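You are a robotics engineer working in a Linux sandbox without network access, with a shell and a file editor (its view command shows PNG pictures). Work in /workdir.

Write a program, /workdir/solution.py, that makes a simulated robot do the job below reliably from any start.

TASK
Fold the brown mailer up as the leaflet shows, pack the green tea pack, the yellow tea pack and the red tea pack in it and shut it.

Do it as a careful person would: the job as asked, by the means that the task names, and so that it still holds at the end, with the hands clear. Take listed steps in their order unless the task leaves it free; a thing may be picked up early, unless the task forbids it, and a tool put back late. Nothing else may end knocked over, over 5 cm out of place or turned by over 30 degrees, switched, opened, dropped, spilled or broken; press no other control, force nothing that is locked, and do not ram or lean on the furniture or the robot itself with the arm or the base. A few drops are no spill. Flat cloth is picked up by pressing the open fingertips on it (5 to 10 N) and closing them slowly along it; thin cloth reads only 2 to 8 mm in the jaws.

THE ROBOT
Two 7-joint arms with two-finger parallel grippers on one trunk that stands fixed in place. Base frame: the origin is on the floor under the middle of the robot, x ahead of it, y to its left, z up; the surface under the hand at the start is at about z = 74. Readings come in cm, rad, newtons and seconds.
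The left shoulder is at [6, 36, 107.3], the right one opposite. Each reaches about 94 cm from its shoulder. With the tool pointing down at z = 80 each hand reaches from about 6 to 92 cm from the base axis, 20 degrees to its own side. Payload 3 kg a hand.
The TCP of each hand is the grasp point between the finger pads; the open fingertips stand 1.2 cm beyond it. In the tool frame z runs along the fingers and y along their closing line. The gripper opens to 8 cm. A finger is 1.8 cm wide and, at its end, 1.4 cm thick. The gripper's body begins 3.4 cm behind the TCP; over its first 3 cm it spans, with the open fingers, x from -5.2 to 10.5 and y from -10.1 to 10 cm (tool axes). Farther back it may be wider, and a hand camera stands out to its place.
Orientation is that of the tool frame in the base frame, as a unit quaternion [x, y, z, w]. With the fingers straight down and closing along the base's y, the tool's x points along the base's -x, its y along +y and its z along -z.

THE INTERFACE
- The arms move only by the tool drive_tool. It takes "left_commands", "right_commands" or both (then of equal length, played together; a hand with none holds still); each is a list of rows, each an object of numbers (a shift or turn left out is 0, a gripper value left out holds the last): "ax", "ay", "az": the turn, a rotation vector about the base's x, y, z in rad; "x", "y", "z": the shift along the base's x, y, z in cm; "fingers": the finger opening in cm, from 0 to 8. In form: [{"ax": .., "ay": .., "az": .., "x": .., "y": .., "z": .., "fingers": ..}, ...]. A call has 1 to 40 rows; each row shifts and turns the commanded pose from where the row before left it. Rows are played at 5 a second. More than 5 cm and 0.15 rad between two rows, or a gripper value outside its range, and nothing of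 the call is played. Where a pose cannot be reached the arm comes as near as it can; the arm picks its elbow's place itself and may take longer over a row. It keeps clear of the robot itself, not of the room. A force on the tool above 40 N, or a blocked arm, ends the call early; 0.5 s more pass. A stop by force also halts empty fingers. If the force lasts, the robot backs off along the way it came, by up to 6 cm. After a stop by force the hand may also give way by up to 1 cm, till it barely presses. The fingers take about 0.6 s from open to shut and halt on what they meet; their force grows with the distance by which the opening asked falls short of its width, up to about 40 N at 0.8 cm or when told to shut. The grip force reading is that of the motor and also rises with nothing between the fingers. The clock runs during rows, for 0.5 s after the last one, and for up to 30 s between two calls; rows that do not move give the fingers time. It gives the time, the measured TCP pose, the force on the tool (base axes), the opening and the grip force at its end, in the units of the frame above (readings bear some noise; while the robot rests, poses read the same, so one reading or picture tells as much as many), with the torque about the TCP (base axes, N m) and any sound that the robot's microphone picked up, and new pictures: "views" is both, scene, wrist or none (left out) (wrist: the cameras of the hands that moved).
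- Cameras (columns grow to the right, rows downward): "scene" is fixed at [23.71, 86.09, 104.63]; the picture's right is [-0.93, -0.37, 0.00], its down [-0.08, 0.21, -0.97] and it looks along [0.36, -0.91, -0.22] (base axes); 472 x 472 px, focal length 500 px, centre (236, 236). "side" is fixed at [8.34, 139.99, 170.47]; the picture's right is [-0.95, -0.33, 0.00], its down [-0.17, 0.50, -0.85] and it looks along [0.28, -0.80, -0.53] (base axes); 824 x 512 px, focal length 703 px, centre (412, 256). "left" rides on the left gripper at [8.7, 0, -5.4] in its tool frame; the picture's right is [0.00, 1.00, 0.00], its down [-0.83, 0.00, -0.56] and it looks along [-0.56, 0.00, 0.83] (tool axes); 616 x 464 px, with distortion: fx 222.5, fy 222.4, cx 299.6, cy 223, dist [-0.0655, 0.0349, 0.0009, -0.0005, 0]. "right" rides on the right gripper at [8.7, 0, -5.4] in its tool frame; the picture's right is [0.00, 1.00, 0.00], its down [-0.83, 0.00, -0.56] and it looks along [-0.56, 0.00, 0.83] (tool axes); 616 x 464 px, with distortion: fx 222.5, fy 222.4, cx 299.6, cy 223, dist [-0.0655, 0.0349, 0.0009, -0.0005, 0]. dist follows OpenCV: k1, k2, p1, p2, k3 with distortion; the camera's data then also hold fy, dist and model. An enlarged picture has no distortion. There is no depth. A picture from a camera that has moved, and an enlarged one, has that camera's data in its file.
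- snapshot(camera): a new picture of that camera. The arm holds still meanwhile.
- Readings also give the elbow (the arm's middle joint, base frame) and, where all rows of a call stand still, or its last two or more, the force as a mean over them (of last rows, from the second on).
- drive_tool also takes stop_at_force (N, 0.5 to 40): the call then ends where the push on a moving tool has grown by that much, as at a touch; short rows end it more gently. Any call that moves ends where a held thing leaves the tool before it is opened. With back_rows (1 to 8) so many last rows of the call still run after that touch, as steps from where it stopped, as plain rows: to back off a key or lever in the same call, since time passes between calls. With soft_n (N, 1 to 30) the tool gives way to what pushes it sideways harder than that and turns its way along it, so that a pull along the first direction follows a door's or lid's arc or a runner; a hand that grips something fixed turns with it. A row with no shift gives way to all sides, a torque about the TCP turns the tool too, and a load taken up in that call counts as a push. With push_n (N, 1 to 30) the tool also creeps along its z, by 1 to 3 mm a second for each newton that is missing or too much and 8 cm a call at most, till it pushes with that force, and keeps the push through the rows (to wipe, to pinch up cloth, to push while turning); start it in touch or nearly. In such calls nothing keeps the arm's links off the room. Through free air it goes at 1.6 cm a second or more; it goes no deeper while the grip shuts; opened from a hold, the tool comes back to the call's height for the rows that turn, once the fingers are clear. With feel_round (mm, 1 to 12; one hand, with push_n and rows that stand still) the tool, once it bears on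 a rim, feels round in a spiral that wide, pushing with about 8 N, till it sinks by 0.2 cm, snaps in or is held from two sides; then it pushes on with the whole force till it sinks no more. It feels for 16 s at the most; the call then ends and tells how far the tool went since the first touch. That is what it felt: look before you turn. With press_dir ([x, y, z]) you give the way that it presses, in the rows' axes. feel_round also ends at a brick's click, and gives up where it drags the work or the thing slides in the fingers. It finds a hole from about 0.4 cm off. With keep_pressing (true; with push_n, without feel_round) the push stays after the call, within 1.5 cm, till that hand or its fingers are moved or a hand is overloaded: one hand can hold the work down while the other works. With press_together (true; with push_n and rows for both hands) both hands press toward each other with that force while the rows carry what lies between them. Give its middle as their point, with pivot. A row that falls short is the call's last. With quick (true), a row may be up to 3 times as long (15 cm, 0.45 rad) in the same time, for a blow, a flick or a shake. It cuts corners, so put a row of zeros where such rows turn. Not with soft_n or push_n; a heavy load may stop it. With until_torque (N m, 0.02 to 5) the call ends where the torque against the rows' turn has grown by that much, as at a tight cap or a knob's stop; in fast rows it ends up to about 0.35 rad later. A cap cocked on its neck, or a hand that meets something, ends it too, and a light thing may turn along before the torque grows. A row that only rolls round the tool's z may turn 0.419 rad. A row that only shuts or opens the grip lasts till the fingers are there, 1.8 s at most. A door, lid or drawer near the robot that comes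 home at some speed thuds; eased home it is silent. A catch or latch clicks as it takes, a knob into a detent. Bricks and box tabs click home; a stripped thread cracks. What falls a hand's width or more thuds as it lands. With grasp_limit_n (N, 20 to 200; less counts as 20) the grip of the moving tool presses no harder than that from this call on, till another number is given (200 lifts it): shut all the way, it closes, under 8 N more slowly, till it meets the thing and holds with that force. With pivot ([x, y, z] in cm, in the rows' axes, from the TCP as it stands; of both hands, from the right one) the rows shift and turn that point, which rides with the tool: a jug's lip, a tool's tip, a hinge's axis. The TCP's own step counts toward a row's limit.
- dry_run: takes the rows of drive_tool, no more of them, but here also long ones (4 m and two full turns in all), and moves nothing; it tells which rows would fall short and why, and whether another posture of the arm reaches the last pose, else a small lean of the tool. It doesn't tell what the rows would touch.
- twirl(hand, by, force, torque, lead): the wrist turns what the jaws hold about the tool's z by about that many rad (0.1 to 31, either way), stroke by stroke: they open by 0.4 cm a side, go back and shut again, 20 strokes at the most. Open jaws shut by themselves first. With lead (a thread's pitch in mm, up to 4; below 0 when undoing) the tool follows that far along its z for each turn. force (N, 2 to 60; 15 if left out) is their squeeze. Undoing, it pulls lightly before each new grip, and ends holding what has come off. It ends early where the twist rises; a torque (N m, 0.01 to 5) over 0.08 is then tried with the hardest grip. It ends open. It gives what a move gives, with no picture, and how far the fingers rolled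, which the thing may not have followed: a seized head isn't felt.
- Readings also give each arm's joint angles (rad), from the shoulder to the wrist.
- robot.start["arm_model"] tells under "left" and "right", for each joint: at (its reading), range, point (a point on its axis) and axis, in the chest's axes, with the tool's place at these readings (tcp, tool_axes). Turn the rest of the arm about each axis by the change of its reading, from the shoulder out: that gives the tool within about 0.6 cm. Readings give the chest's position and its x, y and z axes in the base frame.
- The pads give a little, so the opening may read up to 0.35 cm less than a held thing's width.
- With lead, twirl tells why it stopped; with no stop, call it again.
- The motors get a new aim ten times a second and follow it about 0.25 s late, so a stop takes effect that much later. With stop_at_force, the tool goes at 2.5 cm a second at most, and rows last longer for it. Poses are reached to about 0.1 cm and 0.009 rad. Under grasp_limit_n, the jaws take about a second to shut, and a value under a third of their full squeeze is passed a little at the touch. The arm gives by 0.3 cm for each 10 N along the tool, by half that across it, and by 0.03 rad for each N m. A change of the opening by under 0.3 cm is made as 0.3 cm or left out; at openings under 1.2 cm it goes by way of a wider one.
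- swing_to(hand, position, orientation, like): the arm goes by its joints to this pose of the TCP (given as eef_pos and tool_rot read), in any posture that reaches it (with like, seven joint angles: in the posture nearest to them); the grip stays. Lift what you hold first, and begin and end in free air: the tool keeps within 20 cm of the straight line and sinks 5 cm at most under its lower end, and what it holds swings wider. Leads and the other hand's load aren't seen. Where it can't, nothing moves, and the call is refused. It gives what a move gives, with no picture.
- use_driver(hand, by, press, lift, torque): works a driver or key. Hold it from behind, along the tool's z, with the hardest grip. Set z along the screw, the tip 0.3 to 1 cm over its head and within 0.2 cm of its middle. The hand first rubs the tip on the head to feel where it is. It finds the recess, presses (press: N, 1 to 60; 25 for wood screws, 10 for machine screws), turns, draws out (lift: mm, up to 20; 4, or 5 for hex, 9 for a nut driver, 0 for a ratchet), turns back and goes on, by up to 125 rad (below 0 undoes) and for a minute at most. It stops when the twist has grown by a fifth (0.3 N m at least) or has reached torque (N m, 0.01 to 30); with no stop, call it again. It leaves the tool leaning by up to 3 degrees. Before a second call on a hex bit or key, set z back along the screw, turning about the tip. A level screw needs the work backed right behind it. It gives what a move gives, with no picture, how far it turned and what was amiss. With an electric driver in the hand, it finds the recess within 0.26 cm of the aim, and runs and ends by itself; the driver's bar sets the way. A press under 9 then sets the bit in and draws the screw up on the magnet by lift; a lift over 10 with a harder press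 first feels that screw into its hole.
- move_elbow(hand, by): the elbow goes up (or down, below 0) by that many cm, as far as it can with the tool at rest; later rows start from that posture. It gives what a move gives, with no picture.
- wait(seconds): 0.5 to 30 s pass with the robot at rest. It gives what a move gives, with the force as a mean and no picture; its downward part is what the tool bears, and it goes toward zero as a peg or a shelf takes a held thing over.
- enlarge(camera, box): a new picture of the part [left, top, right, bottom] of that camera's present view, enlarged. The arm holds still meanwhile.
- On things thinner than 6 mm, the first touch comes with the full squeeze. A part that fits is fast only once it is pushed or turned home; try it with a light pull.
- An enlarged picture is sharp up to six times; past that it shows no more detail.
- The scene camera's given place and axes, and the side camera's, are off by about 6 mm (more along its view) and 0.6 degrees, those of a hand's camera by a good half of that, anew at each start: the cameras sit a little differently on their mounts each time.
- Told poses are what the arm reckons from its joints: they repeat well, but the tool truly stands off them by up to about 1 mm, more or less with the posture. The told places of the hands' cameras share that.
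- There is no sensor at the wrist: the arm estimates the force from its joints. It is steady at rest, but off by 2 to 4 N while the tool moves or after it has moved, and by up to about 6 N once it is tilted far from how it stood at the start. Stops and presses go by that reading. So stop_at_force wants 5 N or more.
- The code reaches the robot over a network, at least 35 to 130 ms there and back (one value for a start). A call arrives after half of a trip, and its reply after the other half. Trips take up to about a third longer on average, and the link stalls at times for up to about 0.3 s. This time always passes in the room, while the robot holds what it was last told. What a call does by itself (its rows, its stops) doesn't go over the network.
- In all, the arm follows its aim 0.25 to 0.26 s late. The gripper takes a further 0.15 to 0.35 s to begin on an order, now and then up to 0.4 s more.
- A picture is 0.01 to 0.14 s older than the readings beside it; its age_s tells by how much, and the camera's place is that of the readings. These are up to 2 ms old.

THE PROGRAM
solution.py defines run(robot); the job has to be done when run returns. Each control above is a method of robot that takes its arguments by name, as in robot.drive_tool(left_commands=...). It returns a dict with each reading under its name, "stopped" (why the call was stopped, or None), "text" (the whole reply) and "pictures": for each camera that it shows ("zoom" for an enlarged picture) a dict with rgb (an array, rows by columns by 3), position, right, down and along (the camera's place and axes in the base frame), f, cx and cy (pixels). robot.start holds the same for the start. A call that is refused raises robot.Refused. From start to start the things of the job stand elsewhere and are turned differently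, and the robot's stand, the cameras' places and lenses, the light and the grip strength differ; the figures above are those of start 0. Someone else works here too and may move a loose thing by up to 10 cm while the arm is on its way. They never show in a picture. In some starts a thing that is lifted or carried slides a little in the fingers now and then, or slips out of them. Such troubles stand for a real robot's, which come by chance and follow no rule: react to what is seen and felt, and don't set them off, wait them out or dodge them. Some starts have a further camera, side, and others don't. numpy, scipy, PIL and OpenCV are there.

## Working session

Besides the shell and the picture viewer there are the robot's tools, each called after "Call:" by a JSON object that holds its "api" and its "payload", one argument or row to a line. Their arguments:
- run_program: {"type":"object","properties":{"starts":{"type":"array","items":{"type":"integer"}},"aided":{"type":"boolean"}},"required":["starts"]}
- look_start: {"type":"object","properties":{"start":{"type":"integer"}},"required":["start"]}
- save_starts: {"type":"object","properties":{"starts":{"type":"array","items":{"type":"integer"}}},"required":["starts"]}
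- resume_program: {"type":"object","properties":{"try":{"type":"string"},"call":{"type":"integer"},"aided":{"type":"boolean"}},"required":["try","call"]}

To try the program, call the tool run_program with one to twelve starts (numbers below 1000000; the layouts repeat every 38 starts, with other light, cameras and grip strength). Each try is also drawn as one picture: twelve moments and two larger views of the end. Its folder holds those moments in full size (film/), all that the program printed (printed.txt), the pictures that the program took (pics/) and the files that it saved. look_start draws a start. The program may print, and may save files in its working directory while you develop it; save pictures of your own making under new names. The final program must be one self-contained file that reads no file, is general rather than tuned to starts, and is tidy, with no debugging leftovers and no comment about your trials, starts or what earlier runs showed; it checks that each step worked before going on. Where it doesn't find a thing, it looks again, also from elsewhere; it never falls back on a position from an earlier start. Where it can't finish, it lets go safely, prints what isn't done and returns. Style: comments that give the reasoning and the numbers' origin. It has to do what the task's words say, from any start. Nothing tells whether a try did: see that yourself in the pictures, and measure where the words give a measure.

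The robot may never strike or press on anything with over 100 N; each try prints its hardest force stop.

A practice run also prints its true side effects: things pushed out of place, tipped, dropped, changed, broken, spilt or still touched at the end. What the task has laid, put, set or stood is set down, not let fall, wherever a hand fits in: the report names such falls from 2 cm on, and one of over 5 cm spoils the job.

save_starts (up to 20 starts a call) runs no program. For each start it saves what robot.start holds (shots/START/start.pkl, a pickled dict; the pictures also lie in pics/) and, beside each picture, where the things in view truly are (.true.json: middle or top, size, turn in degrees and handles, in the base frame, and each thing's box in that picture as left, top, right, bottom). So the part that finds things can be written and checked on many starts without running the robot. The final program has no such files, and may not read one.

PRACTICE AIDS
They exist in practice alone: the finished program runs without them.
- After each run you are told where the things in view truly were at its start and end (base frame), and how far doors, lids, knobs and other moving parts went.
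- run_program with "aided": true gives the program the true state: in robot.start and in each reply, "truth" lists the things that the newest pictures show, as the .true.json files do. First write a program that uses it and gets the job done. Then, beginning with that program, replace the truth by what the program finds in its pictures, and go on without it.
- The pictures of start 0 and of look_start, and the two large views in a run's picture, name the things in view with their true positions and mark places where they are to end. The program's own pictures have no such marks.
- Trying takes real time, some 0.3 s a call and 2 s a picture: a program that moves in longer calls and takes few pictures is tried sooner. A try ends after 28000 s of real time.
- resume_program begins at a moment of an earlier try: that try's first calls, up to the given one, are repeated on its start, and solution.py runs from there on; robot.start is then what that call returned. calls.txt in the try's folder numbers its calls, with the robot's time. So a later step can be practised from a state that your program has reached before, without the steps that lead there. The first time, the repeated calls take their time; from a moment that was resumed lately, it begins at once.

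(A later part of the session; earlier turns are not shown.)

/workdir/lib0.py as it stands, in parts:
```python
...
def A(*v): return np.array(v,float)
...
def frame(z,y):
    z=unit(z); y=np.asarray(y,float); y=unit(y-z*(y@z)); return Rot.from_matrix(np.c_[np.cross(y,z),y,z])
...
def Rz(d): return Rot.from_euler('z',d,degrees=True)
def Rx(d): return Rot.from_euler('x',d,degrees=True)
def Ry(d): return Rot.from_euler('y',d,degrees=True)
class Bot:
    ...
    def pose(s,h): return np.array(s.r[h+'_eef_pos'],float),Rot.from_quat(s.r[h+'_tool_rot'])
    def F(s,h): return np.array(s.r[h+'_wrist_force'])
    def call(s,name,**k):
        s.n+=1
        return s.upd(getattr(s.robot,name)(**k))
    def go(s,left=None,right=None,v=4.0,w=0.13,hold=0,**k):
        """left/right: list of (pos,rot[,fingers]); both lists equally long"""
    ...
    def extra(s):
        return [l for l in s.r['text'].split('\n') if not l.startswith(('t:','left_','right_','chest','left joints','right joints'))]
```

View /workdir/m1.png

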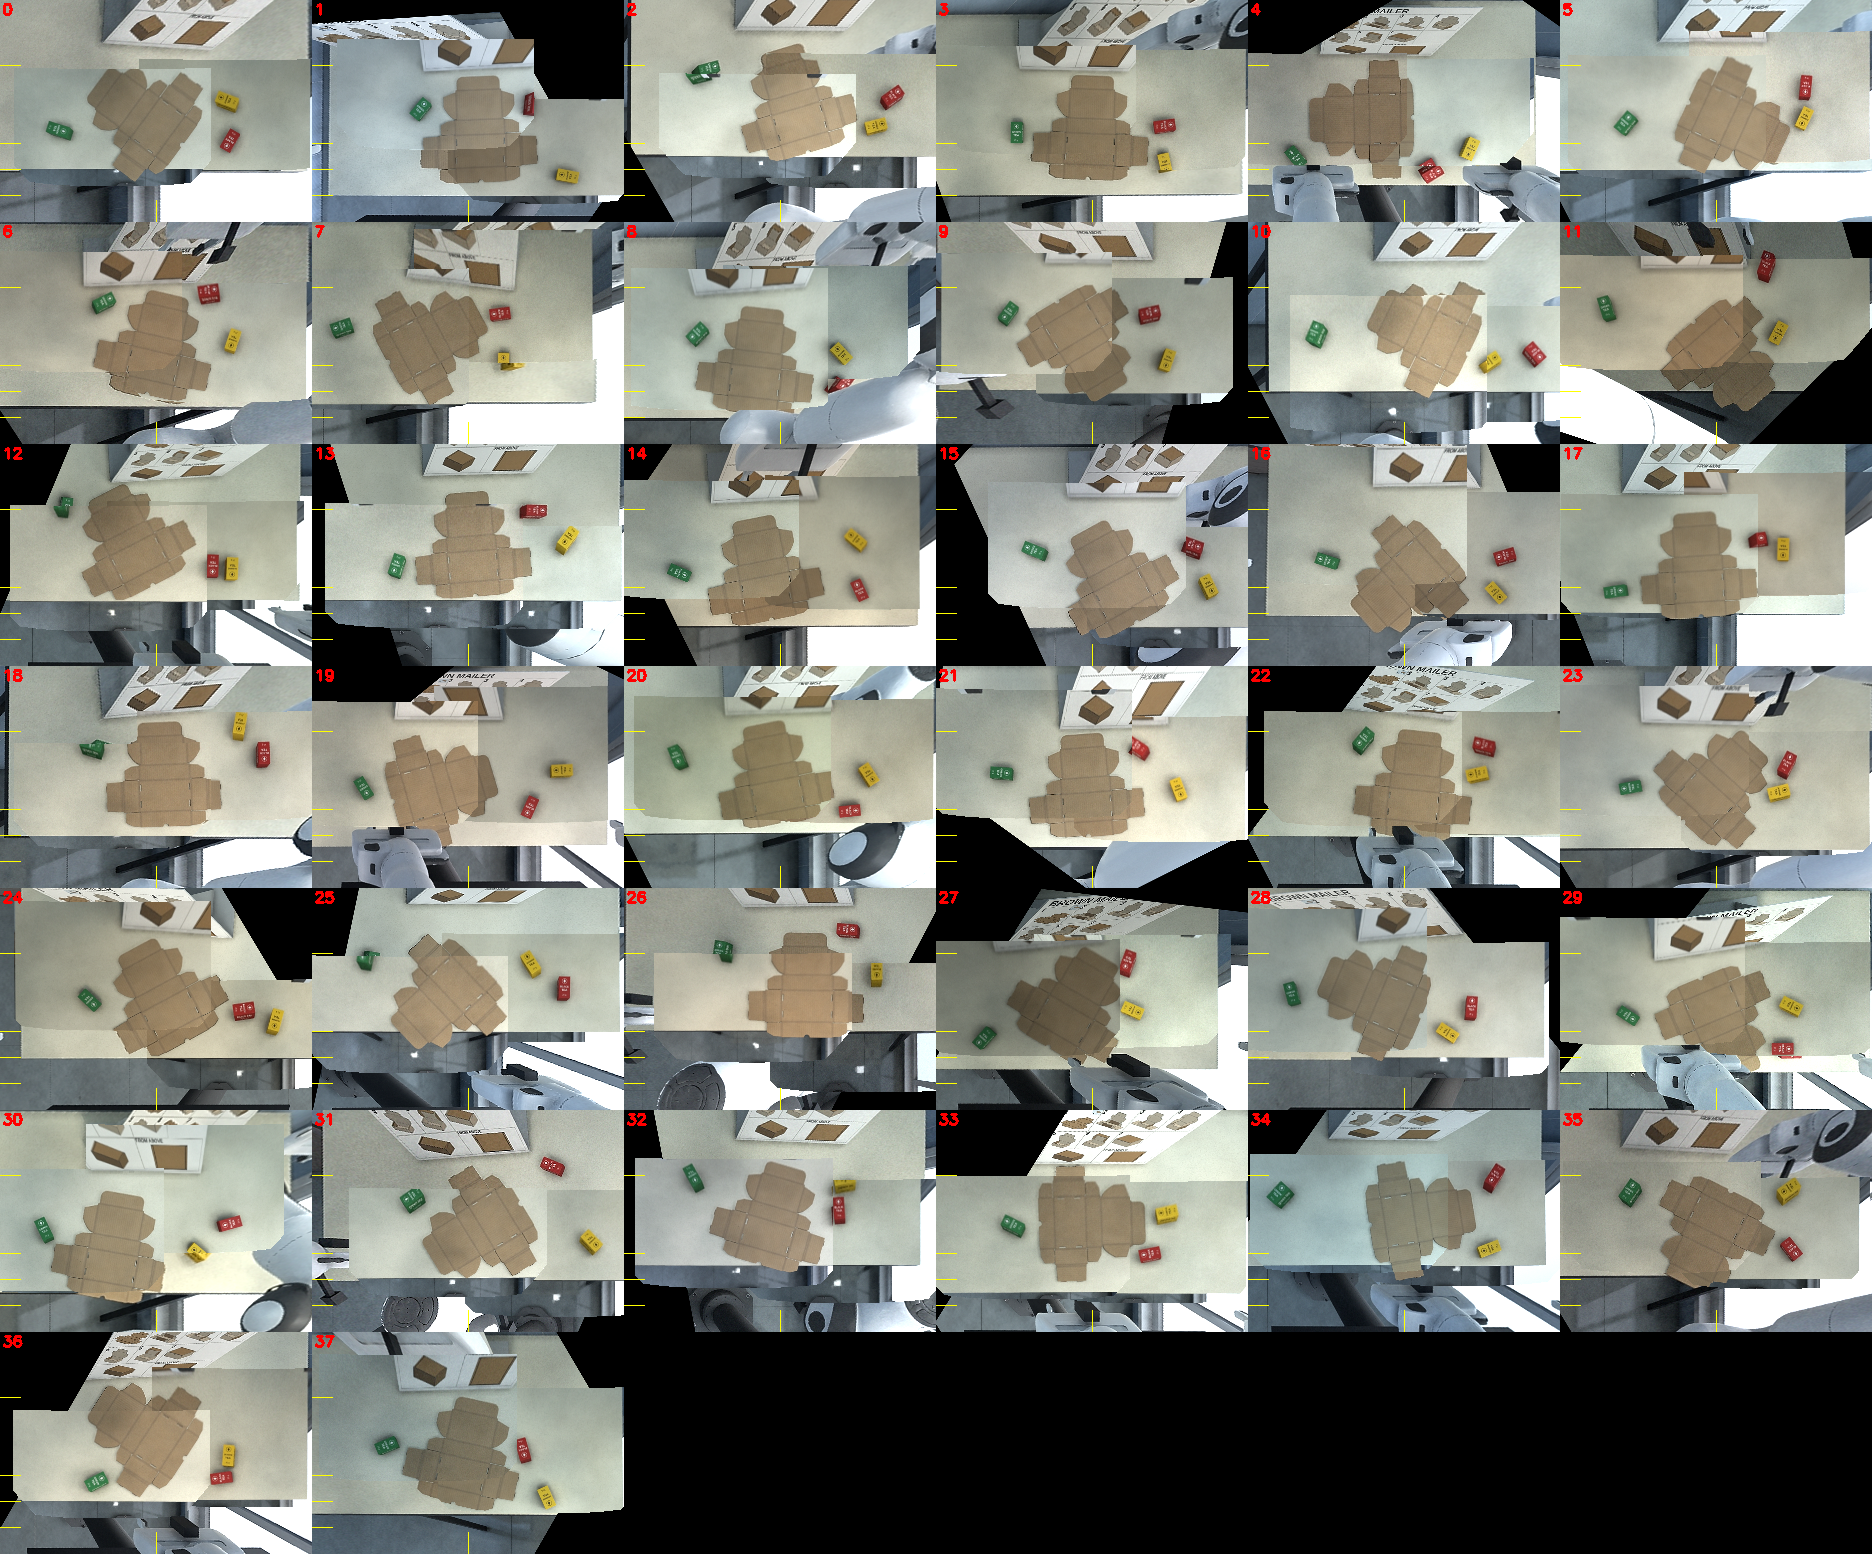

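```bash
cd /workdir; cat >> lib0.py <<'E'
    def ang(s,tag='',cam='side',box=None):
        if cam and box: s.call('enlarge',camera=cam,box=box)
        elif cam: s.call('snapshot',camera=cam)
        o=[]
        for n,t in sorted(s.T.items()):
            if 'now' in t and t['n']==s.n and abs(t['now'])>0.6:
                o.append(''.join(w[0] for w in n.split()[2:]).upper()+'=%.0f'%t['now'])
        m=s.T['brown mailer']
        print('[%d]'%s.n,tag,' '.join(o),'|',m['centre'],m['yaw'],m['tilt'],'FL',s.F('left'),'FR',s.F('right'))
    def boxframe(s):
        m=s.T['brown mailer']; s.c=A(m['centre'][0],m['centre'][1],74); s.R=Rz(m['yaw'])
    def P(s,x,y,z): return s.c+s.R.apply([x,y,z])
    def tip(s,xyz,R,off=(0,0,1.2),g=None):
        """waypoint that puts the tool point off at box point xyz; R in box axes"""
        R=s.R*R
        return (s.P(*xyz)-R.apply(off),R,g)
E
cat > e.py <<'E'
def run(robot):
    b=Bot(robot); b.boxframe()
    # box axes: tool x along -Y (toward robot) when R=D0
    D0=frame([0,0,-1],[-1,0,0])
    # left holds floor, leaning to the left (-X), fingers closing along Y
    RL=Ry(-40)*frame([0,0,-1],[0,1,0])*Rz(180)
    RL=Ry(-40)*frame([0,0,-1],[0,-1,0])
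    print(RL.as_matrix().round(2))
    b.go(left=b.tip((-7,3,12),Ry(-40)*D0,g=0))
    b.go(left=b.tip((-7,3,2),Ry(-40)*D0,g=0))
    b.go(left=b.tip((-7,3,-1),Ry(-40)*D0),stop_at_force=8)
    print(b.pose('left')[0],b.F('left'),b.extra())
    b.ang('held')
    # right: closed fingers, y along box Y
    RR=frame([0,0,-1],[0,1,0])
    b.go(right=b.tip((6,-14,12),RR,g=0))
    b.go(right=b.tip((6,-14,1),RR,g=0))
    b.go(right=b.tip((6,-14,-1),RR),stop_at_force=5)
    print(b.pose('right')[0],b.F('right'),b.extra())
    b.go(right=b.tip((6,-14,0.08),RR),hold=2)
    print(b.pose('right')[0],b.F('right'),b.extra())
    off=(0,1.35,1.2)
    for y in (-11.9,-11.7,-11.55,-11.4):
        b.go(right=b.tip((6,y,0.08),RR,off),hold=2)
        print(y,b.pose('right')[0],b.F('right'),b.F('left'))
    b.ang('pushed')
    r=5.55
    for a0,a1 in ((0,10),(10,30),(30,60),(60,80)):
        b.go(right=[b.tip((6,-5.91-r*np.cos(a),0.08+r*np.sin(a)),RR,off) for a in np.radians(np.arange(a0+2.5,a1+1,2.5))],hold=2)
        b.ang(a1)
    b.go(right=b.tip((6,-14,8),RR,off),hold=2)
    b.ang('free')
    b.call('wait',seconds=10); b.ang('10s')
E
cat lib0.py e.py > solution.py
```

```text
(no output)
```

Call:
{"api": "run_program", "payload": {
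  "starts": [3],
  "aided": true
}}

```text
start 3: the program ran to its end; ended at 41 s after 25 calls; force stops 1, the hardest at 40 N; side effects: parcel left inner is still touched; picture: runs/006_start3/film.png
truly, at the start (base frame, cm): brown mailer middle [47.5, 0.8, 74.1], turned -92.0 degrees; green tea pack middle [53.7, 28.7, 75.5], turned -91.0 degrees; brown mailer inside top [47.9, 0.8, 74.3], turned -92.0 degrees; yellow tea pack middle [42.1, -27.5, 75.5], turned 102.0 degrees; red tea pack middle [55.7, -27.3, 75.5], turned -172.0 degrees; brown mailer left back ear middle [56.6, 12.6, 74.1], turned to 0.0 degrees (shut 90.0, open 0.0); brown mailer left lid wing middle [65.5, 11.0, 74.1], turned to 0.0 degrees (shut 90.0, open 0.0); brown mailer left inner wall middle [48.2, 20.0, 74.1], turned to 0.0 degrees (shut 90.0, open 0.0); brown mailer left wall top middle [48.1, 16.8, 74.1], turned to 0.0 degrees (shut 90.0, open 0.0); brown mailer left outer wall middle [48.0, 13.6, 74.1], turned to -0.0 degrees (shut 90.0, open 0.0); brown mailer right inner wall middle [46.7, -18.3, 74.1], turned to 0.0 degrees (shut 90.0, open 0.0); brown mailer right wall top middle [46.9, -15.2, 74.1], turned to 0.0 degrees (shut 90.0, open 0.0); brown mailer right back ear middle [55.7, -11.6, 74.1], turned to 0.0 degrees (shut 90.0, open 0.0); brown mailer right outer wall middle [47.0, -11.9, 74.1], turned to -0.0 degrees (shut 90.0, open 0.0); brown mailer back wall middle [56.3, 0.5, 74.1], turned to -0.0 degrees (shut 90.0, open 0.0); brown mailer right lid wing middle [64.6, -10.7, 74.1], turned to 0.0 degrees (shut 90.0, open 0.0)
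truly, at the end (base frame, cm): brown mailer middle [47.8, 1.0, 74.2], turned -92.0 degrees; green tea pack middle [53.7, 28.7, 75.5], turned -91.0 degrees; brown mailer inside top [48.2, 1.0, 74.3], turned -92.0 degrees; yellow tea pack middle [42.1, -27.5, 75.5], turned 102.0 degrees; red tea pack middle [55.7, -27.3, 75.5], turned -172.0 degrees; brown mailer left outer wall middle [48.2, 13.7, 74.2], turned to 0.0 degrees (shut 90.0, open 0.0); brown mailer left back ear middle [56.9, 12.8, 74.2], turned to 0.0 degrees (shut 90.0, open 0.0); brown mailer left wall top middle [48.3, 17.0, 74.2], turned to -0.1 degrees (shut 90.0, open 0.0); brown mailer back wall middle [56.6, 0.7, 74.1], turned to 0.0 degrees (shut 90.0, open 0.0); brown mailer left inner wall middle [48.5, 20.1, 74.1], turned to 0.1 degrees (shut 90.0, open 0.0); brown mailer left front ear middle [39.6, 13.4, 74.2], turned to -0.0 degrees (shut 90.0, open 0.0); brown mailer right front ear middle [38.7, -10.8, 74.2], turned to 0.1 degrees (shut 90.0, open 0.0); brown mailer front wall middle [39.0, 1.3, 74.2], turned to -0.0 degrees (shut 90.0, open 0.0); brown mailer left lid wing middle [65.7, 11.2, 74.2], turned to 0.0 degrees (shut 90.0, open 0.0); brown mailer lid middle [65.2, 0.4, 74.1], turned to 0.0 degrees (shut 90.0, open 0.0); brown mailer right outer wall middle [47.4, -11.8, 74.2], turned to 0.1 degrees (shut 90.0, open 0.0)
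truly, parts that move: brown mailer left back ear turns from 90 (shut) to 0 (open) degrees: 0 at the start, 0 to 0 on the way, 0 at the end; brown mailer left lid wing turns from 90 (shut) to 0 (open) degrees: 0 at the start, 0 to 0 on the way, 0 at the end; brown mailer left inner wall turns from 90 (shut) to 0 (open) degrees: 0 at the start, 0 to 0.8 on the way, 0.1 at the end; brown mailer left wall top turns from 90 (shut) to 0 (open) degrees: 0 at the start, -0.9 to 0 on the way, -0.1 at the end; brown mailer left outer wall turns from 90 (shut) to 0 (open) degrees: -0 at the start, -0 to 0.1 on the way, 0 at the end; brown mailer right inner wall turns from 90 (shut) to 0 (open) degrees: 0 at the start, 0 to 0 on the way, 0 at the end; brown mailer right wall top turns from 90 (shut) to 0 (open) degrees: 0 at the start, 0 to 0 on the way, -0 at the end; brown mailer right back ear turns from 90 (shut) to 0 (open) degrees: 0 at the start, 0 to 0.1 on the way, 0.1 at the end
[[ 0.77  0.    0.64]
 [ 0.   -1.    0.  ]
 [ 0.64  0.   -0.77]]
  STOP 2 stopped in row 3 (left hand): the force on the tool passed its limit at 40 N (the readings are from after the stop); the commanded pose is now the measured one
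  STOP 3 stopped in row 1 (left hand): the force on the tool changed by as much as was asked; the commanded pose now lies on the row's line, as far along as the tool got
[50.74  8.44 77.64] [ 0.7 -1.6  1.7] ['stops so far: 1, the hardest at 40 N', "stopped in row 1 (left hand): the force on the tool changed by as much as was asked; the commanded pose now lies on the row's line, as far along as the tool got"]
[4] held  | [47.5, 0.9, 74.2] -92.0 0 FL [ 0.7 -1.6  1.7] FR [-1.4 -0.7 -0.1]
  STOP 7 stopped in row 1 (right hand): the force on the tool changed by as much as was asked; the commanded pose now lies on the row's line, as far along as the tool got
[33.23 -4.71 75.25] [-1.1 -0.6  0.6] ['stops so far: 1, the hardest at 40 N', "stopped in row 1 (right hand): the force on the tool changed by as much as was asked; the commanded pose now lies on the row's line, as far along as the tool got"]
[33.35 -4.77 75.23] [-1.6 -0.2  1. ] ['stops so far: 1, the hardest at 40 N']
-11.9 [34.06 -4.74 75.23] [-0.8 -0.1  1. ] [-2.  -2.7  2.7]
-11.7 [34.3  -4.73 75.23] [-1.8  0.   1.4] [-2.  -2.7  2.6]
-11.55 [34.42 -4.78 75.25] [-2.   0.2  1.2] [-1.9 -2.8  2.6]
-11.4 [34.55 -4.8  75.24] [-2.2  0.2  0.9] [-1.8 -2.6  2.7]
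[13] pushed  | [47.8, 0.9, 74.2] -92.0 0 FL [-1.8 -2.6  2.7] FR [-2.2  0.2  0.9]
[15] 10  | [47.8, 0.9, 74.2] -92.0 0 FL [-1.8 -2.9  2.8] FR [-2.4 -1.5  0.6]
[17] 30  | [47.8, 0.9, 74.2] -92.0 0 FL [-2.  -2.8  2.8] FR [-2.2 -0.7 -0.2]
[19] 60  | [47.8, 0.9, 74.2] -92.0 0 FL [-2.2 -2.7  2.7] FR [-1.7 -0.6 -0.3]
[21] 80  | [47.8, 0.9, 74.2] -92.0 0 FL [-2.1 -2.8  2.7] FR [-1.6  0.1 -0.5]
[23] free  | [47.8, 1.0, 74.2] -92.0 0 FL [-2.3 -4.1  2.7] FR [-1.  -0.9  0.5]
[25] 10s  | [47.8, 1.0, 74.2] -92.0 0 FL [-2.1 -4.1  2.2] FR [-1.  -1.   0.4]
```

```bash
cd /workdir; cat > e.py <<'E'
def run(robot):
    b=Bot(robot); b.boxframe()
    RL=Ry(-20)*frame([0,0,-1],[0,1,0])
    RR=frame([0,0,-1],[0,-1,0])
    b.go(left=b.tip((-7,0,12),RL,g=0),right=b.tip((7,-14,12),RR,g=0))
    b.go(left=b.tip((-7,0,1.5),RL,g=0),right=b.tip((7,-14,1),RR,g=0))
    b.go(left=b.tip((-7,0,-1),RL),stop_at_force=6)
    print(b.pose('left')[0],b.F('left'))
    p,R=b.cmd['left']; b.go(left=(p-[0,0,.4],R),hold=2)
    print(b.pose('left')[0],b.F('left'))
    b.go(right=b.tip((7,-14,0.08),RR),hold=2)
    off=(0,-1.35,1.2)
    for y in (-11.9,-11.7,-11.55,-11.4):
        b.go(right=b.tip((7,y,0.08),RR,off),hold=2)
        print(y,b.pose('right')[0],b.F('right'),b.F('left'))
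    b.ang('pushed','right')
    r=5.55
    for a0,a1 in ((0,10),(10,30),(30,60),(60,80)):
        b.go(right=[b.tip((7,-5.91-r*np.cos(a),0.08+r*np.sin(a)),RR,off) for a in np.radians(np.arange(a0+2.5,a1+1,2.5))],hold=2)
        b.ang(a1,'right')
    b.go(right=b.tip((7,-14,8),RR,off),hold=2)
    b.ang('free','right')
    b.call('wait',seconds=10); b.ang('10s','right')
E
cat lib0.py e.py > solution.py
```

```text
(no output)
```

Call:
{"api": "run_program", "payload": {
  "starts": [3],
  "aided": true
}}

```text
start 3: the program ran to its end; ended at 37 s after 22 calls; force stops 1, the hardest at 40 N; side effects: parcel is still touched; picture: runs/007_start3/film.png
truly, at the start (base frame, cm): brown mailer middle [47.5, 0.8, 74.1], turned -92.0 degrees; green tea pack middle [53.7, 28.7, 75.5], turned -91.0 degrees; brown mailer inside top [47.9, 0.8, 74.3], turned -92.0 degrees; yellow tea pack middle [42.1, -27.5, 75.5], turned 102.0 degrees; red tea pack middle [55.7, -27.3, 75.5], turned -172.0 degrees; brown mailer left back ear middle [56.6, 12.6, 74.1], turned to 0.0 degrees (shut 90.0, open 0.0); brown mailer left lid wing middle [65.5, 11.0, 74.1], turned to 0.0 degrees (shut 90.0, open 0.0); brown mailer left inner wall middle [48.2, 20.0, 74.1], turned to 0.0 degrees (shut 90.0, open 0.0); brown mailer left wall top middle [48.1, 16.8, 74.1], turned to 0.0 degrees (shut 90.0, open 0.0); brown mailer left outer wall middle [48.0, 13.6, 74.1], turned to -0.0 degrees (shut 90.0, open 0.0); brown mailer right inner wall middle [46.7, -18.3, 74.1], turned to 0.0 degrees (shut 90.0, open 0.0); brown mailer right wall top middle [46.9, -15.2, 74.1], turned to 0.0 degrees (shut 90.0, open 0.0); brown mailer right back ear middle [55.7,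 -11.6, 74.1], turned to 0.0 degrees (shut 90.0, open 0.0); brown mailer right outer wall middle [47.0, -11.9, 74.1], turned to -0.0 degrees (shut 90.0, open 0.0); brown mailer back wall middle [56.3, 0.5, 74.1], turned to -0.0 degrees (shut 90.0, open 0.0); brown mailer right lid wing middle [64.6, -10.7, 74.1], turned to 0.0 degrees (shut 90.0, open 0.0)
truly, at the end (base frame, cm): brown mailer middle [47.7, 0.8, 74.1], turned -92.0 degrees; green tea pack middle [53.7, 28.7, 75.5], turned -91.0 degrees; brown mailer inside top [48.1, 0.8, 74.3], turned -92.0 degrees; yellow tea pack middle [42.1, -27.5, 75.5], turned 102.0 degrees; red tea pack middle [55.7, -27.3, 75.5], turned -172.0 degrees; brown mailer left outer wall middle [48.0, 13.6, 74.2], turned to 0.0 degrees (shut 90.0, open 0.0); brown mailer left wall top middle [48.1, 16.8, 74.2], turned to -0.0 degrees (shut 90.0, open 0.0); brown mailer left back ear middle [56.7, 12.7, 74.2], turned to 0.0 degrees (shut 90.0, open 0.0); brown mailer left front ear middle [39.3, 13.2, 74.2], turned to 0.0 degrees (shut 90.0, open 0.0); brown mailer front wall middle [38.9, 1.1, 74.2], turned to 0.3 degrees (shut 90.0, open 0.0); brown mailer back wall middle [56.5, 0.6, 74.1], turned to 0.0 degrees (shut 90.0, open 0.0); brown mailer left inner wall middle [48.2, 20.0, 74.2], turned to -0.0 degrees (shut 90.0, open 0.0); brown mailer right front ear middle [38.6, -11.0, 74.2], turned to 0.0 degrees (shut 90.0, open 0.0); brown mailer left lid wing middle [65.5, 11.1, 74.2], turned to 0.0 degrees (shut 90.0, open 0.0); brown mailer right outer wall middle [47.3, -11.9, 74.2], turned to 0.0 degrees (shut 90.0, open 0.0); brown mailer lid middle [65.1, 0.3, 74.2], turned to -0.0 degrees (shut 90.0, open 0.0)
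truly, parts that move: brown mailer left back ear turns from 90 (shut) to 0 (open) degrees: 0 at the start, 0 to 0 on the way, 0 at the end; brown mailer left lid wing turns from 90 (shut) to 0 (open) degrees: 0 at the start, 0 to 0 on the way, 0 at the end; brown mailer left inner wall turns from 90 (shut) to 0 (open) degrees: 0 at the start, 0 to 0 on the way, -0 at the end; brown mailer left wall top turns from 90 (shut) to 0 (open) degrees: 0 at the start, 0 to 0 on the way, -0 at the end; brown mailer left outer wall turns from 90 (shut) to 0 (open) degrees: -0 at the start, -0 to 0.1 on the way, 0 at the end; brown mailer right inner wall turns from 90 (shut) to 0 (open) degrees: 0 at the start, 0 to 0 on the way, -0 at the end; brown mailer right wall top turns from 90 (shut) to 0 (open) degrees: 0 at the start, 0 to 0 on the way, -0 at the end; brown mailer right back ear turns from 90 (shut) to 0 (open) degrees: 0 at the start, 0 to 0 on the way, 0 at the end
  STOP 3 stopped in row 1 (left hand): the force on the tool passed its limit at 40 N (the readings are from after the stop); the commanded pose is now the measured one
[47.92  8.32 75.77] [ 0.4 -2.1  3.7]
[47.84  8.27 75.73] [-2.5 -1.  12.4]
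-11.9 [33.99 -5.71 75.32] [-1.  -1.  -0.1] [-2.3 -1.1 12.3]
-11.7 [34.11 -5.78 75.34] [-1.1 -0.8  0. ] [-2.5 -1.2 12.3]
-11.55 [34.27 -5.77 75.35] [-2.5 -0.9 -0.4] [-2.  -1.2 12.1]
-11.4 [34.44 -5.81 75.34] [-4.  -1.8  0.6] [-1. -1. 12.]
[10] pushed  | [47.6, 0.8, 74.1] -92.0 0 FL [-1. -1. 12.] FR [-4.  -1.8  0.6]
[12] 10  | [47.6, 0.8, 74.1] -92.0 0 FL [-1.2 -0.9 12.2] FR [-1.7 -1.2  0.2]
[14] 30  | [47.6, 0.8, 74.1] -92.0 0 FL [-1.1 -1.  12. ] FR [-1.8 -0.6 -0.2]
[16] 60  | [47.6, 0.8, 74.1] -92.0 0 FL [-0.9 -0.9 12.1] FR [-1.   0.8  0. ]
[18] 80  | [47.6, 0.8, 74.1] -92.0 0 FL [-0.9 -1.1 12.1] FR [-1.5  0.1 -0.6]
[20] free  | [47.6, 0.8, 74.1] -92.0 0 FL [-2.3 -0.8 13.1] FR [ 0.1  0.4 -0.9]
[22] 10s  | [47.7, 0.8, 74.1] -92.0 0 FL [-2.1 -0.9 13. ] FR [ 0.2  0.5 -1. ]
```

```bash
cd /workdir; cat > e.py <<'E'
def run(robot):
    b=Bot(robot); b.boxframe()
    RL=Ry(-20)*frame([0,0,-1],[0,1,0])
    RR=frame([0,0,-1],[0,-1,0])
    b.go(left=b.tip((-7,0,12),RL,g=0),right=b.tip((7,-14,12),RR,g=0))
    b.go(left=b.tip((-7,0,1.5),RL,g=0),right=b.tip((7,-14,1),RR,g=0))
    b.go(left=b.tip((-7,0,-0.2),RL),v=0.4,hold=2)
    print(b.pose('left')[0],b.F('left'))
    b.go(right=b.tip((7,-14,0.03),RR),hold=2)
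    off=(0,-1.35,1.2)
    for y in (-11.7,-11.4,-11.2):
        b.go(right=b.tip((7,y,0.03),RR,off),hold=2,v=.5)
        print(y,b.pose('right')[0],b.F('right'),b.F('left'))
    for z in (0.3,0.6,1.0):
        b.go(right=b.tip((7,-11.2+z*z/11,z),RR,off),hold=2,v=.1)
        b.ang(('back',z),'right')
    b.go(right=b.tip((7,-14,3),RR,off),hold=2)
    b.ang('free','right'); b.boxframe()
    R2=Rx(3)*RR; off=(0,4,1.2)
    b.go(right=b.tip((7,-14,3),R2,off,g=8),hold=3)
    b.go(right=b.tip((7,-12.3,0.1),R2,off),hold=2,v=1)
    print(b.pose('right')[0],b.F('right'),b.F('left'))
    for y in (-11.7,-11.4,-11.2):
        b.go(right=b.tip((7,y,0.1),R2,off),hold=2,v=.5)
        print(y,b.pose('right')[0],b.F('right'),b.F('left'))
    for z in (0.3,0.6,1.0):
        b.go(right=b.tip((7,-11.2+z*z/11,z),R2,off),hold=2,v=.1)
        b.ang(('pad',z),'right')
    b.go(right=b.tip((7,-16,6),R2,off),hold=2)
    b.ang('free','right'); b.boxframe()
    b.go(left=b.tip((-7,0,0.3),RL),v=0.4,hold=2)
    print(b.F('left'))
    b.go(left=b.tip((-7,-4,0.3),RL),right=b.tip((7,-22,6),RR,g=0),v=1)
    print(b.F('left'))
    b.go(left=b.tip((-7,-8,0.3),RL),v=1,hold=2)
    b.ang('dragged','right'); b.boxframe()
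E
cat lib0.py e.py > solution.py
```

```text
(no output)
```

Call:
{"api": "run_program", "payload": {
  "starts": [3],
  "aided": true
}}

```text
start 3: the program ran to its end; ended at 40 s after 32 calls; force stops 0; side effects: parcel is still touched; picture: runs/008_start3/film.png
truly, at the start (base frame, cm): brown mailer middle [47.5, 0.8, 74.1], turned -92.0 degrees; green tea pack middle [53.7, 28.7, 75.5], turned -91.0 degrees; brown mailer inside top [47.9, 0.8, 74.3], turned -92.0 degrees; yellow tea pack middle [42.1, -27.5, 75.5], turned 102.0 degrees; red tea pack middle [55.7, -27.3, 75.5], turned -172.0 degrees; brown mailer left back ear middle [56.6, 12.6, 74.1], turned to 0.0 degrees (shut 90.0, open 0.0); brown mailer left lid wing middle [65.5, 11.0, 74.1], turned to 0.0 degrees (shut 90.0, open 0.0); brown mailer left inner wall middle [48.2, 20.0, 74.1], turned to 0.0 degrees (shut 90.0, open 0.0); brown mailer left wall top middle [48.1, 16.8, 74.1], turned to 0.0 degrees (shut 90.0, open 0.0); brown mailer left outer wall middle [48.0, 13.6, 74.1], turned to -0.0 degrees (shut 90.0, open 0.0); brown mailer right inner wall middle [46.7, -18.3, 74.1], turned to 0.0 degrees (shut 90.0, open 0.0); brown mailer right wall top middle [46.9, -15.2, 74.1], turned to 0.0 degrees (shut 90.0, open 0.0); brown mailer right back ear middle [55.7, -11.6, 74.1], turned to 0.0 degrees (shut 90.0, open 0.0); brown mailer right outer wall middle [47.0, -11.9, 74.1], turned to -0.0 degrees (shut 90.0, open 0.0); brown mailer back wall middle [56.3, 0.5, 74.1], turned to -0.0 degrees (shut 90.0, open 0.0); brown mailer right lid wing middle [64.6, -10.7, 74.1], turned to 0.0 degrees (shut 90.0, open 0.0)
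truly, at the end (base frame, cm): brown mailer middle [44.3, 0.9, 74.1], turned -86.0 degrees; green tea pack middle [53.7, 28.7, 75.5], turned -91.0 degrees; brown mailer inside top [44.7, 1.0, 74.3], turned -86.0 degrees; yellow tea pack middle [42.1, -27.5, 75.5], turned 102.0 degrees; red tea pack middle [55.7, -27.3, 75.5], turned -172.0 degrees; brown mailer left outer wall middle [43.3, 13.6, 74.2], turned to 0.0 degrees (shut 90.0, open 0.0); brown mailer left front ear middle [34.7, 12.3, 74.2], turned to 0.0 degrees (shut 90.0, open 0.0); brown mailer left wall top middle [43.1, 16.9, 74.2], turned to -0.0 degrees (shut 90.0, open 0.0); brown mailer front wall middle [35.6, 0.3, 74.2], turned to 1.1 degrees (shut 90.0, open 0.0); brown mailer left inner wall middle [42.9, 20.0, 74.2], turned to -0.0 degrees (shut 90.0, open 0.0); brown mailer left back ear middle [52.0, 13.7, 74.2], turned to 0.1 degrees (shut 90.0, open 0.0); brown mailer right front ear middle [36.6, -11.8, 74.2], turned to 0.0 degrees (shut 90.0, open 0.0); brown mailer back wall middle [53.1, 1.6, 74.2], turned to -0.0 degrees (shut 90.0, open 0.0); brown mailer right outer wall middle [45.3, -11.8, 74.2], turned to 0.0 degrees (shut 90.0, open 0.0); brown mailer left lid wing middle [61.0, 13.1, 74.2], turned to 0.0 degrees (shut 90.0, open 0.0); brown mailer lid middle [61.7, 2.3, 74.2], turned to 0.0 degrees (shut 90.0, open 0.0)
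truly, parts that move: brown mailer left back ear turns from 90 (shut) to 0 (open) degrees: 0 at the start, 0 to 0.1 on the way, 0.1 at the end; brown mailer left lid wing turns from 90 (shut) to 0 (open) degrees: 0 at the start, 0 to 0 on the way, 0 at the end; brown mailer left inner wall turns from 90 (shut) to 0 (open) degrees: 0 at the start, 0 to 0 on the way, -0 at the end; brown mailer left wall top turns from 90 (shut) to 0 (open) degrees: 0 at the start, 0 to 0 on the way, -0 at the end; brown mailer left outer wall turns from 90 (shut) to 0 (open) degrees: -0 at the start, -0 to 0.1 on the way, 0 at the end; brown mailer right inner wall turns from 90 (shut) to 0 (open) degrees: 0 at the start, 0 to 0 on the way, -0 at the end; brown mailer right wall top turns from 90 (shut) to 0 (open) degrees: 0 at the start, 0 to 0 on the way, -0 at the end; brown mailer right back ear turns from 90 (shut) to 0 (open) degrees: 0 at the start, 0 to 0 on the way, 0 at the end
  off 3 left [0.1  0.06 0.81] 0.006 
[47.86  8.27 75.74] [-5.6  0.1 19.9]
-11.7 [34.16 -5.68 75.31] [ 0.  -0.7 -0.6] [-5.3  0.  19.8]
-11.4 [34.31 -5.73 75.32] [-3.1 -2.7  0.3] [-4.   0.  19.3]
-11.2 [34.51 -5.78 75.31] [-4.1 -2.4 -0.2] [-2.4  0.  18.4]
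[9] ('back', 0.3) FW=2 | [47.7, 0.8, 74.1] -92.0 0 FL [-2.2  0.1 18.5] FR [-3.6 -2.3 -1.2]
[11] ('back', 0.6) FW=4 | [47.8, 0.8, 74.1] -91.0 0 FL [-1.8  0.2 18.4] FR [-4.3 -2.6 -2.2]
[13] ('back', 1.0)  | [47.8, 0.8, 74.1] -91.0 0 FL [-0.6  0.1 18.5] FR [-1.  -1.3 -0.8]
[15] free  | [47.8, 0.8, 74.1] -91.0 0 FL [-0.4  0.  18.5] FR [-1.3 -0.5  0.7]
[39.27 -6.03 75.51] [-1.6 -0.2  0.4] [-0.4 -0.2 17.9]
-11.7 [39.87 -6.02 75.54] [-1.7 -1.   0.5] [-0.4 -0.2 18.1]
-11.4 [40.03 -6.05 75.54] [-5.3 -1.8  1. ] [ 0.  -0.2 18. ]
-11.2 [40.16 -6.07 75.48] [-6.3 -2.6  1.4] [ 0.6 -0.1 17.7]
[22] ('pad', 0.3) FW=1 | [48.0, 0.8, 74.1] -90.0 0 FL [ 0.7 -0.2 17.8] FR [-4.6 -2.9  0. ]
[24] ('pad', 0.6) FW=1 | [48.0, 0.8, 74.1] -90.0 0 FL [ 0.6 -0.2 17.9] FR [-1.6 -0.6  0.1]
[26] ('pad', 1.0) FW=1 | [48.0, 0.8, 74.1] -90.0 0 FL [ 0.6 -0.2 17.8] FR [-1.3  0.1  0.1]
[28] free FW=1 | [48.0, 0.8, 74.1] -90.0 0 FL [ 0.6  0.  18. ] FR [-1.3 -0.2  0.9]
[-1.6  0.1  9.2]
[-0.1  1.6 15.2]
[32] dragged FW=1 | [44.3, 0.9, 74.1] -86.0 0 FL [ 0.9 -0.1  6.5] FR [-0.3 -0.5  0.4]
```

```bash
cd /workdir; cat > e.py <<'E'
def run(robot):
    b=Bot(robot); b.boxframe()
    D0=frame([0,0,-1],[-1,0,0])
    b.go(left=b.tip((0,2,12),D0,g=8))
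    b.go(left=b.tip((0,2,1),D0,g=8),hold=1)
    print(b.pose('left')[0],b.F('left'))
    for z in (0.3,0.2,0.1):
        b.go(left=b.tip((0,2,z),D0),v=0.4,hold=2)
        print(z,b.pose('left')[0],b.F('left'))
    b.go(left=b.tip((0,0,0.1),D0),v=0.5); b.ang('drag 2 slow','left')
    b.go(left=b.tip((0,-2,0.1),D0),v=2); b.ang('drag 4 fast','left')
    b.go(left=b.tip((0,-5,0.2),D0),v=1); b.ang('drag 7','left')
    b.go(left=b.tip((0,-8,0.2),D0),v=1); b.ang('drag 10','left')
    b.go(left=b.tip((0,-8,10),D0),views='both')
E
cat lib0.py e.py > solution.py
```

```text
(no output)
```

Call:
{"api": "run_program", "payload": {
  "starts": [3],
  "aided": true
}}

```text
start 3: the program ran to its end; ended at 15 s after 14 calls; force stops 0; side effects: none; picture: runs/009_start3/film.png
truly, at the start (base frame, cm): brown mailer middle [47.5, 0.8, 74.1], turned -92.0 degrees; green tea pack middle [53.7, 28.7, 75.5], turned -91.0 degrees; brown mailer inside top [47.9, 0.8, 74.3], turned -92.0 degrees; yellow tea pack middle [42.1, -27.5, 75.5], turned 102.0 degrees; red tea pack middle [55.7, -27.3, 75.5], turned -172.0 degrees; brown mailer left back ear middle [56.6, 12.6, 74.1], turned to 0.0 degrees (shut 90.0, open 0.0); brown mailer left lid wing middle [65.5, 11.0, 74.1], turned to 0.0 degrees (shut 90.0, open 0.0); brown mailer left inner wall middle [48.2, 20.0, 74.1], turned to 0.0 degrees (shut 90.0, open 0.0); brown mailer left wall top middle [48.1, 16.8, 74.1], turned to 0.0 degrees (shut 90.0, open 0.0); brown mailer left outer wall middle [48.0, 13.6, 74.1], turned to -0.0 degrees (shut 90.0, open 0.0); brown mailer right inner wall middle [46.7, -18.3, 74.1], turned to 0.0 degrees (shut 90.0, open 0.0); brown mailer right wall top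 middle [46.9, -15.2, 74.1], turned to 0.0 degrees (shut 90.0, open 0.0); brown mailer right back ear middle [55.7, -11.6, 74.1], turned to 0.0 degrees (shut 90.0, open 0.0); brown mailer right outer wall middle [47.0, -11.9, 74.1], turned to -0.0 degrees (shut 90.0, open 0.0); brown mailer back wall middle [56.3, 0.5, 74.1], turned to -0.0 degrees (shut 90.0, open 0.0); brown mailer right lid wing middle [64.6, -10.7, 74.1], turned to 0.0 degrees (shut 90.0, open 0.0)
truly, at the end (base frame, cm): brown mailer middle [44.1, 0.7, 74.2], turned -92.0 degrees; green tea pack middle [53.7, 28.7, 75.5], turned -91.0 degrees; brown mailer inside top [44.5, 0.6, 74.3], turned -92.0 degrees; yellow tea pack middle [42.1, -27.5, 75.5], turned 102.0 degrees; red tea pack middle [55.7, -27.3, 75.5], turned -172.0 degrees; brown mailer front wall middle [35.4, 1.0, 74.2], turned to 0.1 degrees (shut 90.0, open 0.0); brown mailer left front ear middle [36.0, 13.1, 74.2], turned to 0.0 degrees (shut 90.0, open 0.0); brown mailer right front ear middle [35.0, -11.1, 74.2], turned to 0.0 degrees (shut 90.0, open 0.0); brown mailer left outer wall middle [44.7, 13.4, 74.2], turned to 0.0 degrees (shut 90.0, open 0.0); brown mailer back wall middle [52.9, 0.3, 74.2], turned to -0.0 degrees (shut 90.0, open 0.0); brown mailer right outer wall middle [43.6, -12.1, 74.2], turned to 0.0 degrees (shut 90.0, open 0.0); brown mailer left wall top middle [44.8, 16.6, 74.2], turned to 0.0 degrees (shut 90.0, open 0.0); brown mailer right wall top middle [43.5, -15.3, 74.2], turned to 0.0 degrees (shut 90.0, open 0.0); brown mailer left back ear middle [53.3, 12.4, 74.2], turned to 0.0 degrees (shut 90.0, open 0.0); brown mailer right back ear middle [52.3, -11.8, 74.2], turned to 0.0 degrees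 (shut 90.0, open 0.0); brown mailer left inner wall middle [44.9, 19.8, 74.2], turned to 0.0 degrees (shut 90.0, open 0.0)
truly, parts that move: brown mailer left back ear turns from 90 (shut) to 0 (open) degrees: 0 at the start, 0 to 0 on the way, 0 at the end; brown mailer left lid wing turns from 90 (shut) to 0 (open) degrees: 0 at the start, 0 to 0 on the way, 0 at the end; brown mailer left inner wall turns from 90 (shut) to 0 (open) degrees: 0 at the start, 0 to 0 on the way, 0 at the end; brown mailer left wall top turns from 90 (shut) to 0 (open) degrees: 0 at the start, 0 to 0 on the way, 0 at the end; brown mailer left outer wall turns from 90 (shut) to 0 (open) degrees: -0 at the start, -0 to -0 on the way, 0 at the end; brown mailer right inner wall turns from 90 (shut) to 0 (open) degrees: 0 at the start, 0 to 0 on the way, 0 at the end; brown mailer right wall top turns from 90 (shut) to 0 (open) degrees: 0 at the start, 0 to 0 on the way, 0 at the end; brown mailer right back ear turns from 90 (shut) to 0 (open) degrees: 0 at the start, 0 to 0 on the way, 0 at the end
[49.49  0.77 76.19] [ 0.9 -1.1  0.2]
0.3 [49.49  0.77 75.58] [ 0.7 -0.8  2. ]
0.2 [49.49  0.77 75.57] [-0.4  0.4  5.4]
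0.1 [49.49  0.77 75.57] [-1.2  1.2  7.8]
[7] drag 2 slow  | [46.8, 0.7, 74.1] -92.0 0 FL [ 2.4 -2.7  6.9] FR [-0.9  0.3  0.6]
[9] drag 4 fast  | [46.1, 0.7, 74.1] -92.0 0 FL [3.1 0.  7.4] FR [-0.4  0.2 -0.1]
[11] drag 7  | [45.1, 0.7, 74.1] -92.0 0 FL [ 0.1 -1.9  6.6] FR [-0.4  0.1  0. ]
[13] drag 10  | [44.2, 0.7, 74.1] -92.0 0 FL [ 1.8 -0.9  6. ] FR [-0.6  0.   0.3]
```

```bash
cd /workdir; cat > e.py <<'E'
def run(robot):
    b=Bot(robot); b.boxframe()
    D0=frame([0,0,-1],[-1,0,0])
    for tilt in (-12,-25,-40):
        R=Rx(tilt)*D0; off=(-0.8,0,1.2)
        b.go(left=b.tip((0,3,5),R,off,g=8))
        b.go(left=b.tip((0,3,1),R,off,g=8),hold=1)
        b.go(left=b.tip((0,3,0.1),R,off),v=0.4,hold=2)
        print(tilt,b.pose('left')[0],b.F('left'))
        b.go(left=b.tip((0,0,0.1),R,off),v=1); b.ang('drag 3','left')
        b.go(left=b.tip((0,0,3),R,off),v=1); b.boxframe()
    b.go(left=b.tip((0,0,10),D0),views='both')
E
cat lib0.py e.py > solution.py
```

```text
(no output)
```

Call:
{"api": "run_program", "payload": {
  "starts": [3],
  "aided": true
}}

```text
start 3: the program ran to its end; ended at 24 s after 19 calls; force stops 0; side effects: none; picture: runs/010_start3/film.png
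truly, at the start (base frame, cm): brown mailer middle [47.5, 0.8, 74.1], turned -92.0 degrees; green tea pack middle [53.7, 28.7, 75.5], turned -91.0 degrees; brown mailer inside top [47.9, 0.8, 74.3], turned -92.0 degrees; yellow tea pack middle [42.1, -27.5, 75.5], turned 102.0 degrees; red tea pack middle [55.7, -27.3, 75.5], turned -172.0 degrees; brown mailer left back ear middle [56.6, 12.6, 74.1], turned to 0.0 degrees (shut 90.0, open 0.0); brown mailer left lid wing middle [65.5, 11.0, 74.1], turned to 0.0 degrees (shut 90.0, open 0.0); brown mailer left inner wall middle [48.2, 20.0, 74.1], turned to 0.0 degrees (shut 90.0, open 0.0); brown mailer left wall top middle [48.1, 16.8, 74.1], turned to 0.0 degrees (shut 90.0, open 0.0); brown mailer left outer wall middle [48.0, 13.6, 74.1], turned to -0.0 degrees (shut 90.0, open 0.0); brown mailer right inner wall middle [46.7, -18.3, 74.1], turned to 0.0 degrees (shut 90.0, open 0.0); brown mailer right wall top middle [46.9, -15.2, 74.1], turned to 0.0 degrees (shut 90.0, open 0.0); brown mailer right back ear middle [55.7, -11.6, 74.1], turned to 0.0 degrees (shut 90.0, open 0.0); brown mailer right outer wall middle [47.0, -11.9, 74.1], turned to -0.0 degrees (shut 90.0, open 0.0); brown mailer back wall middle [56.3, 0.5, 74.1], turned to -0.0 degrees (shut 90.0, open 0.0); brown mailer right lid wing middle [64.6, -10.7, 74.1], turned to 0.0 degrees (shut 90.0, open 0.0)
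truly, at the end (base frame, cm): brown mailer middle [43.6, 0.8, 74.1], turned -91.0 degrees; green tea pack middle [53.7, 28.7, 75.5], turned -91.0 degrees; brown mailer inside top [44.0, 0.8, 74.3], turned -91.0 degrees; yellow tea pack middle [42.1, -27.5, 75.5], turned 102.0 degrees; red tea pack middle [55.7, -27.3, 75.5], turned -172.0 degrees; brown mailer front wall middle [34.8, 1.0, 74.2], turned to 0.1 degrees (shut 90.0, open 0.0); brown mailer back wall middle [52.4, 0.6, 74.1], turned to 0.0 degrees (shut 90.0, open 0.0); brown mailer right outer wall middle [43.3, -12.0, 74.2], turned to 0.0 degrees (shut 90.0, open 0.0); brown mailer left outer wall middle [43.9, 13.5, 74.2], turned to 0.0 degrees (shut 90.0, open 0.0); brown mailer right front ear middle [34.6, -11.1, 74.2], turned to 0.0 degrees (shut 90.0, open 0.0); brown mailer right back ear middle [52.0, -11.5, 74.2], turned to 0.0 degrees (shut 90.0, open 0.0); brown mailer left front ear middle [35.3, 13.1, 74.2], turned to 0.0 degrees (shut 90.0, open 0.0); brown mailer left back ear middle [52.6, 12.7, 74.2], turned to 0.0 degrees (shut 90.0, open 0.0); brown mailer right wall top middle [43.2, -15.2, 74.2], turned to -0.0 degrees (shut 90.0, open 0.0); brown mailer left wall top middle [44.0, 16.8, 74.2], turned to 0.0 degrees (shut 90.0, open 0.0); brown mailer lid middle [61.1, 0.3, 74.2], turned to 0.0 degrees (shut 90.0, open 0.0)
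truly, parts that move: brown mailer left back ear turns from 90 (shut) to 0 (open) degrees: 0 at the start, 0 to 0 on the way, 0 at the end; brown mailer left lid wing turns from 90 (shut) to 0 (open) degrees: 0 at the start, 0 to 0 on the way, 0 at the end; brown mailer left inner wall turns from 90 (shut) to 0 (open) degrees: 0 at the start, 0 to 0 on the way, 0 at the end; brown mailer left wall top turns from 90 (shut) to 0 (open) degrees: 0 at the start, 0 to 0 on the way, 0 at the end; brown mailer left outer wall turns from 90 (shut) to 0 (open) degrees: -0 at the start, -0 to -0 on the way, 0 at the end; brown mailer right inner wall turns from 90 (shut) to 0 (open) degrees: 0 at the start, 0 to 0 on the way, 0 at the end; brown mailer right wall top turns from 90 (shut) to 0 (open) degrees: 0 at the start, 0 to 0 on the way, -0 at the end; brown mailer right back ear turns from 90 (shut) to 0 (open) degrees: 0 at the start, 0 to 0 on the way, 0 at the end
-12 [49.99  0.69 75.7 ] [-1.8  0.1  5.9]
[5] drag 3  | [46.4, 0.8, 74.1] -92.0 0 FL [ 2.6 -0.6  7. ] FR [-1.4  0.9 -0.7]
-25 [49.23  0.68 75.79] [-3.7  1.8  5.7]
[11] drag 3  | [45.3, 0.8, 74.1] -92.0 0 FL [ 1.3 -1.2  6.7] FR [-0.9  1.  -1. ]
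-40 [48.45  0.67 75.8 ] [-2.1  1.5  6.1]
[17] drag 3  | [43.7, 0.8, 74.1] -91.0 0 FL [3.2 0.5 7.9] FR [-1.  -0.6 -0.6]
```

```bash
cd /workdir; cat > e.py <<'E'
def run(robot):
    b=Bot(robot); b.boxframe()
    RL=Ry(-20)*frame([0,0,-1],[0,1,0])
    RR=frame([0,0,-1],[0,-1,0])
    b.go(left=b.tip((-4,1,12),RL,g=7),right=b.tip((5,-14,12),RR,g=0))
    b.go(left=b.tip((-4,1,1.5),RL),right=b.tip((5,-14,1),RR))
    b.go(left=b.tip((-4,1,-0.3),RL),v=0.4,hold=2)
    print(b.pose('left')[0],b.F('left'))
    b.go(right=b.tip((5,-14,0.03),RR),hold=2)
    off=(0,-1.35,1.2)
    for y in (-11.7,-11.3,-11.0):
        b.go(right=b.tip((5,y,0.03),RR,off),hold=2,v=.5)
        print(y,b.pose('right')[0],b.F('right'),b.F('left'))
    r=5.1; a0=0
    for a1 in (5,10,20,30,45,60,75):
        b.go(right=[b.tip((5,-5.91-(r+min(a,.6)*.5)*np.cos(a),0.03+5.5*np.sin(a)*(1-.12*a)),RR,off) for a in np.radians(np.arange(a0+2.5,a1+1,2.5))],hold=2)
        b.ang(a1,'right'); a0=a1
    b.go(right=b.tip((5,-14,5),RR,off),hold=2)
    b.ang('free','right')
    b.call('wait',seconds=10); b.ang('10s','right')
E
cat lib0.py e.py > solution.py
```

```text
(no output)
```

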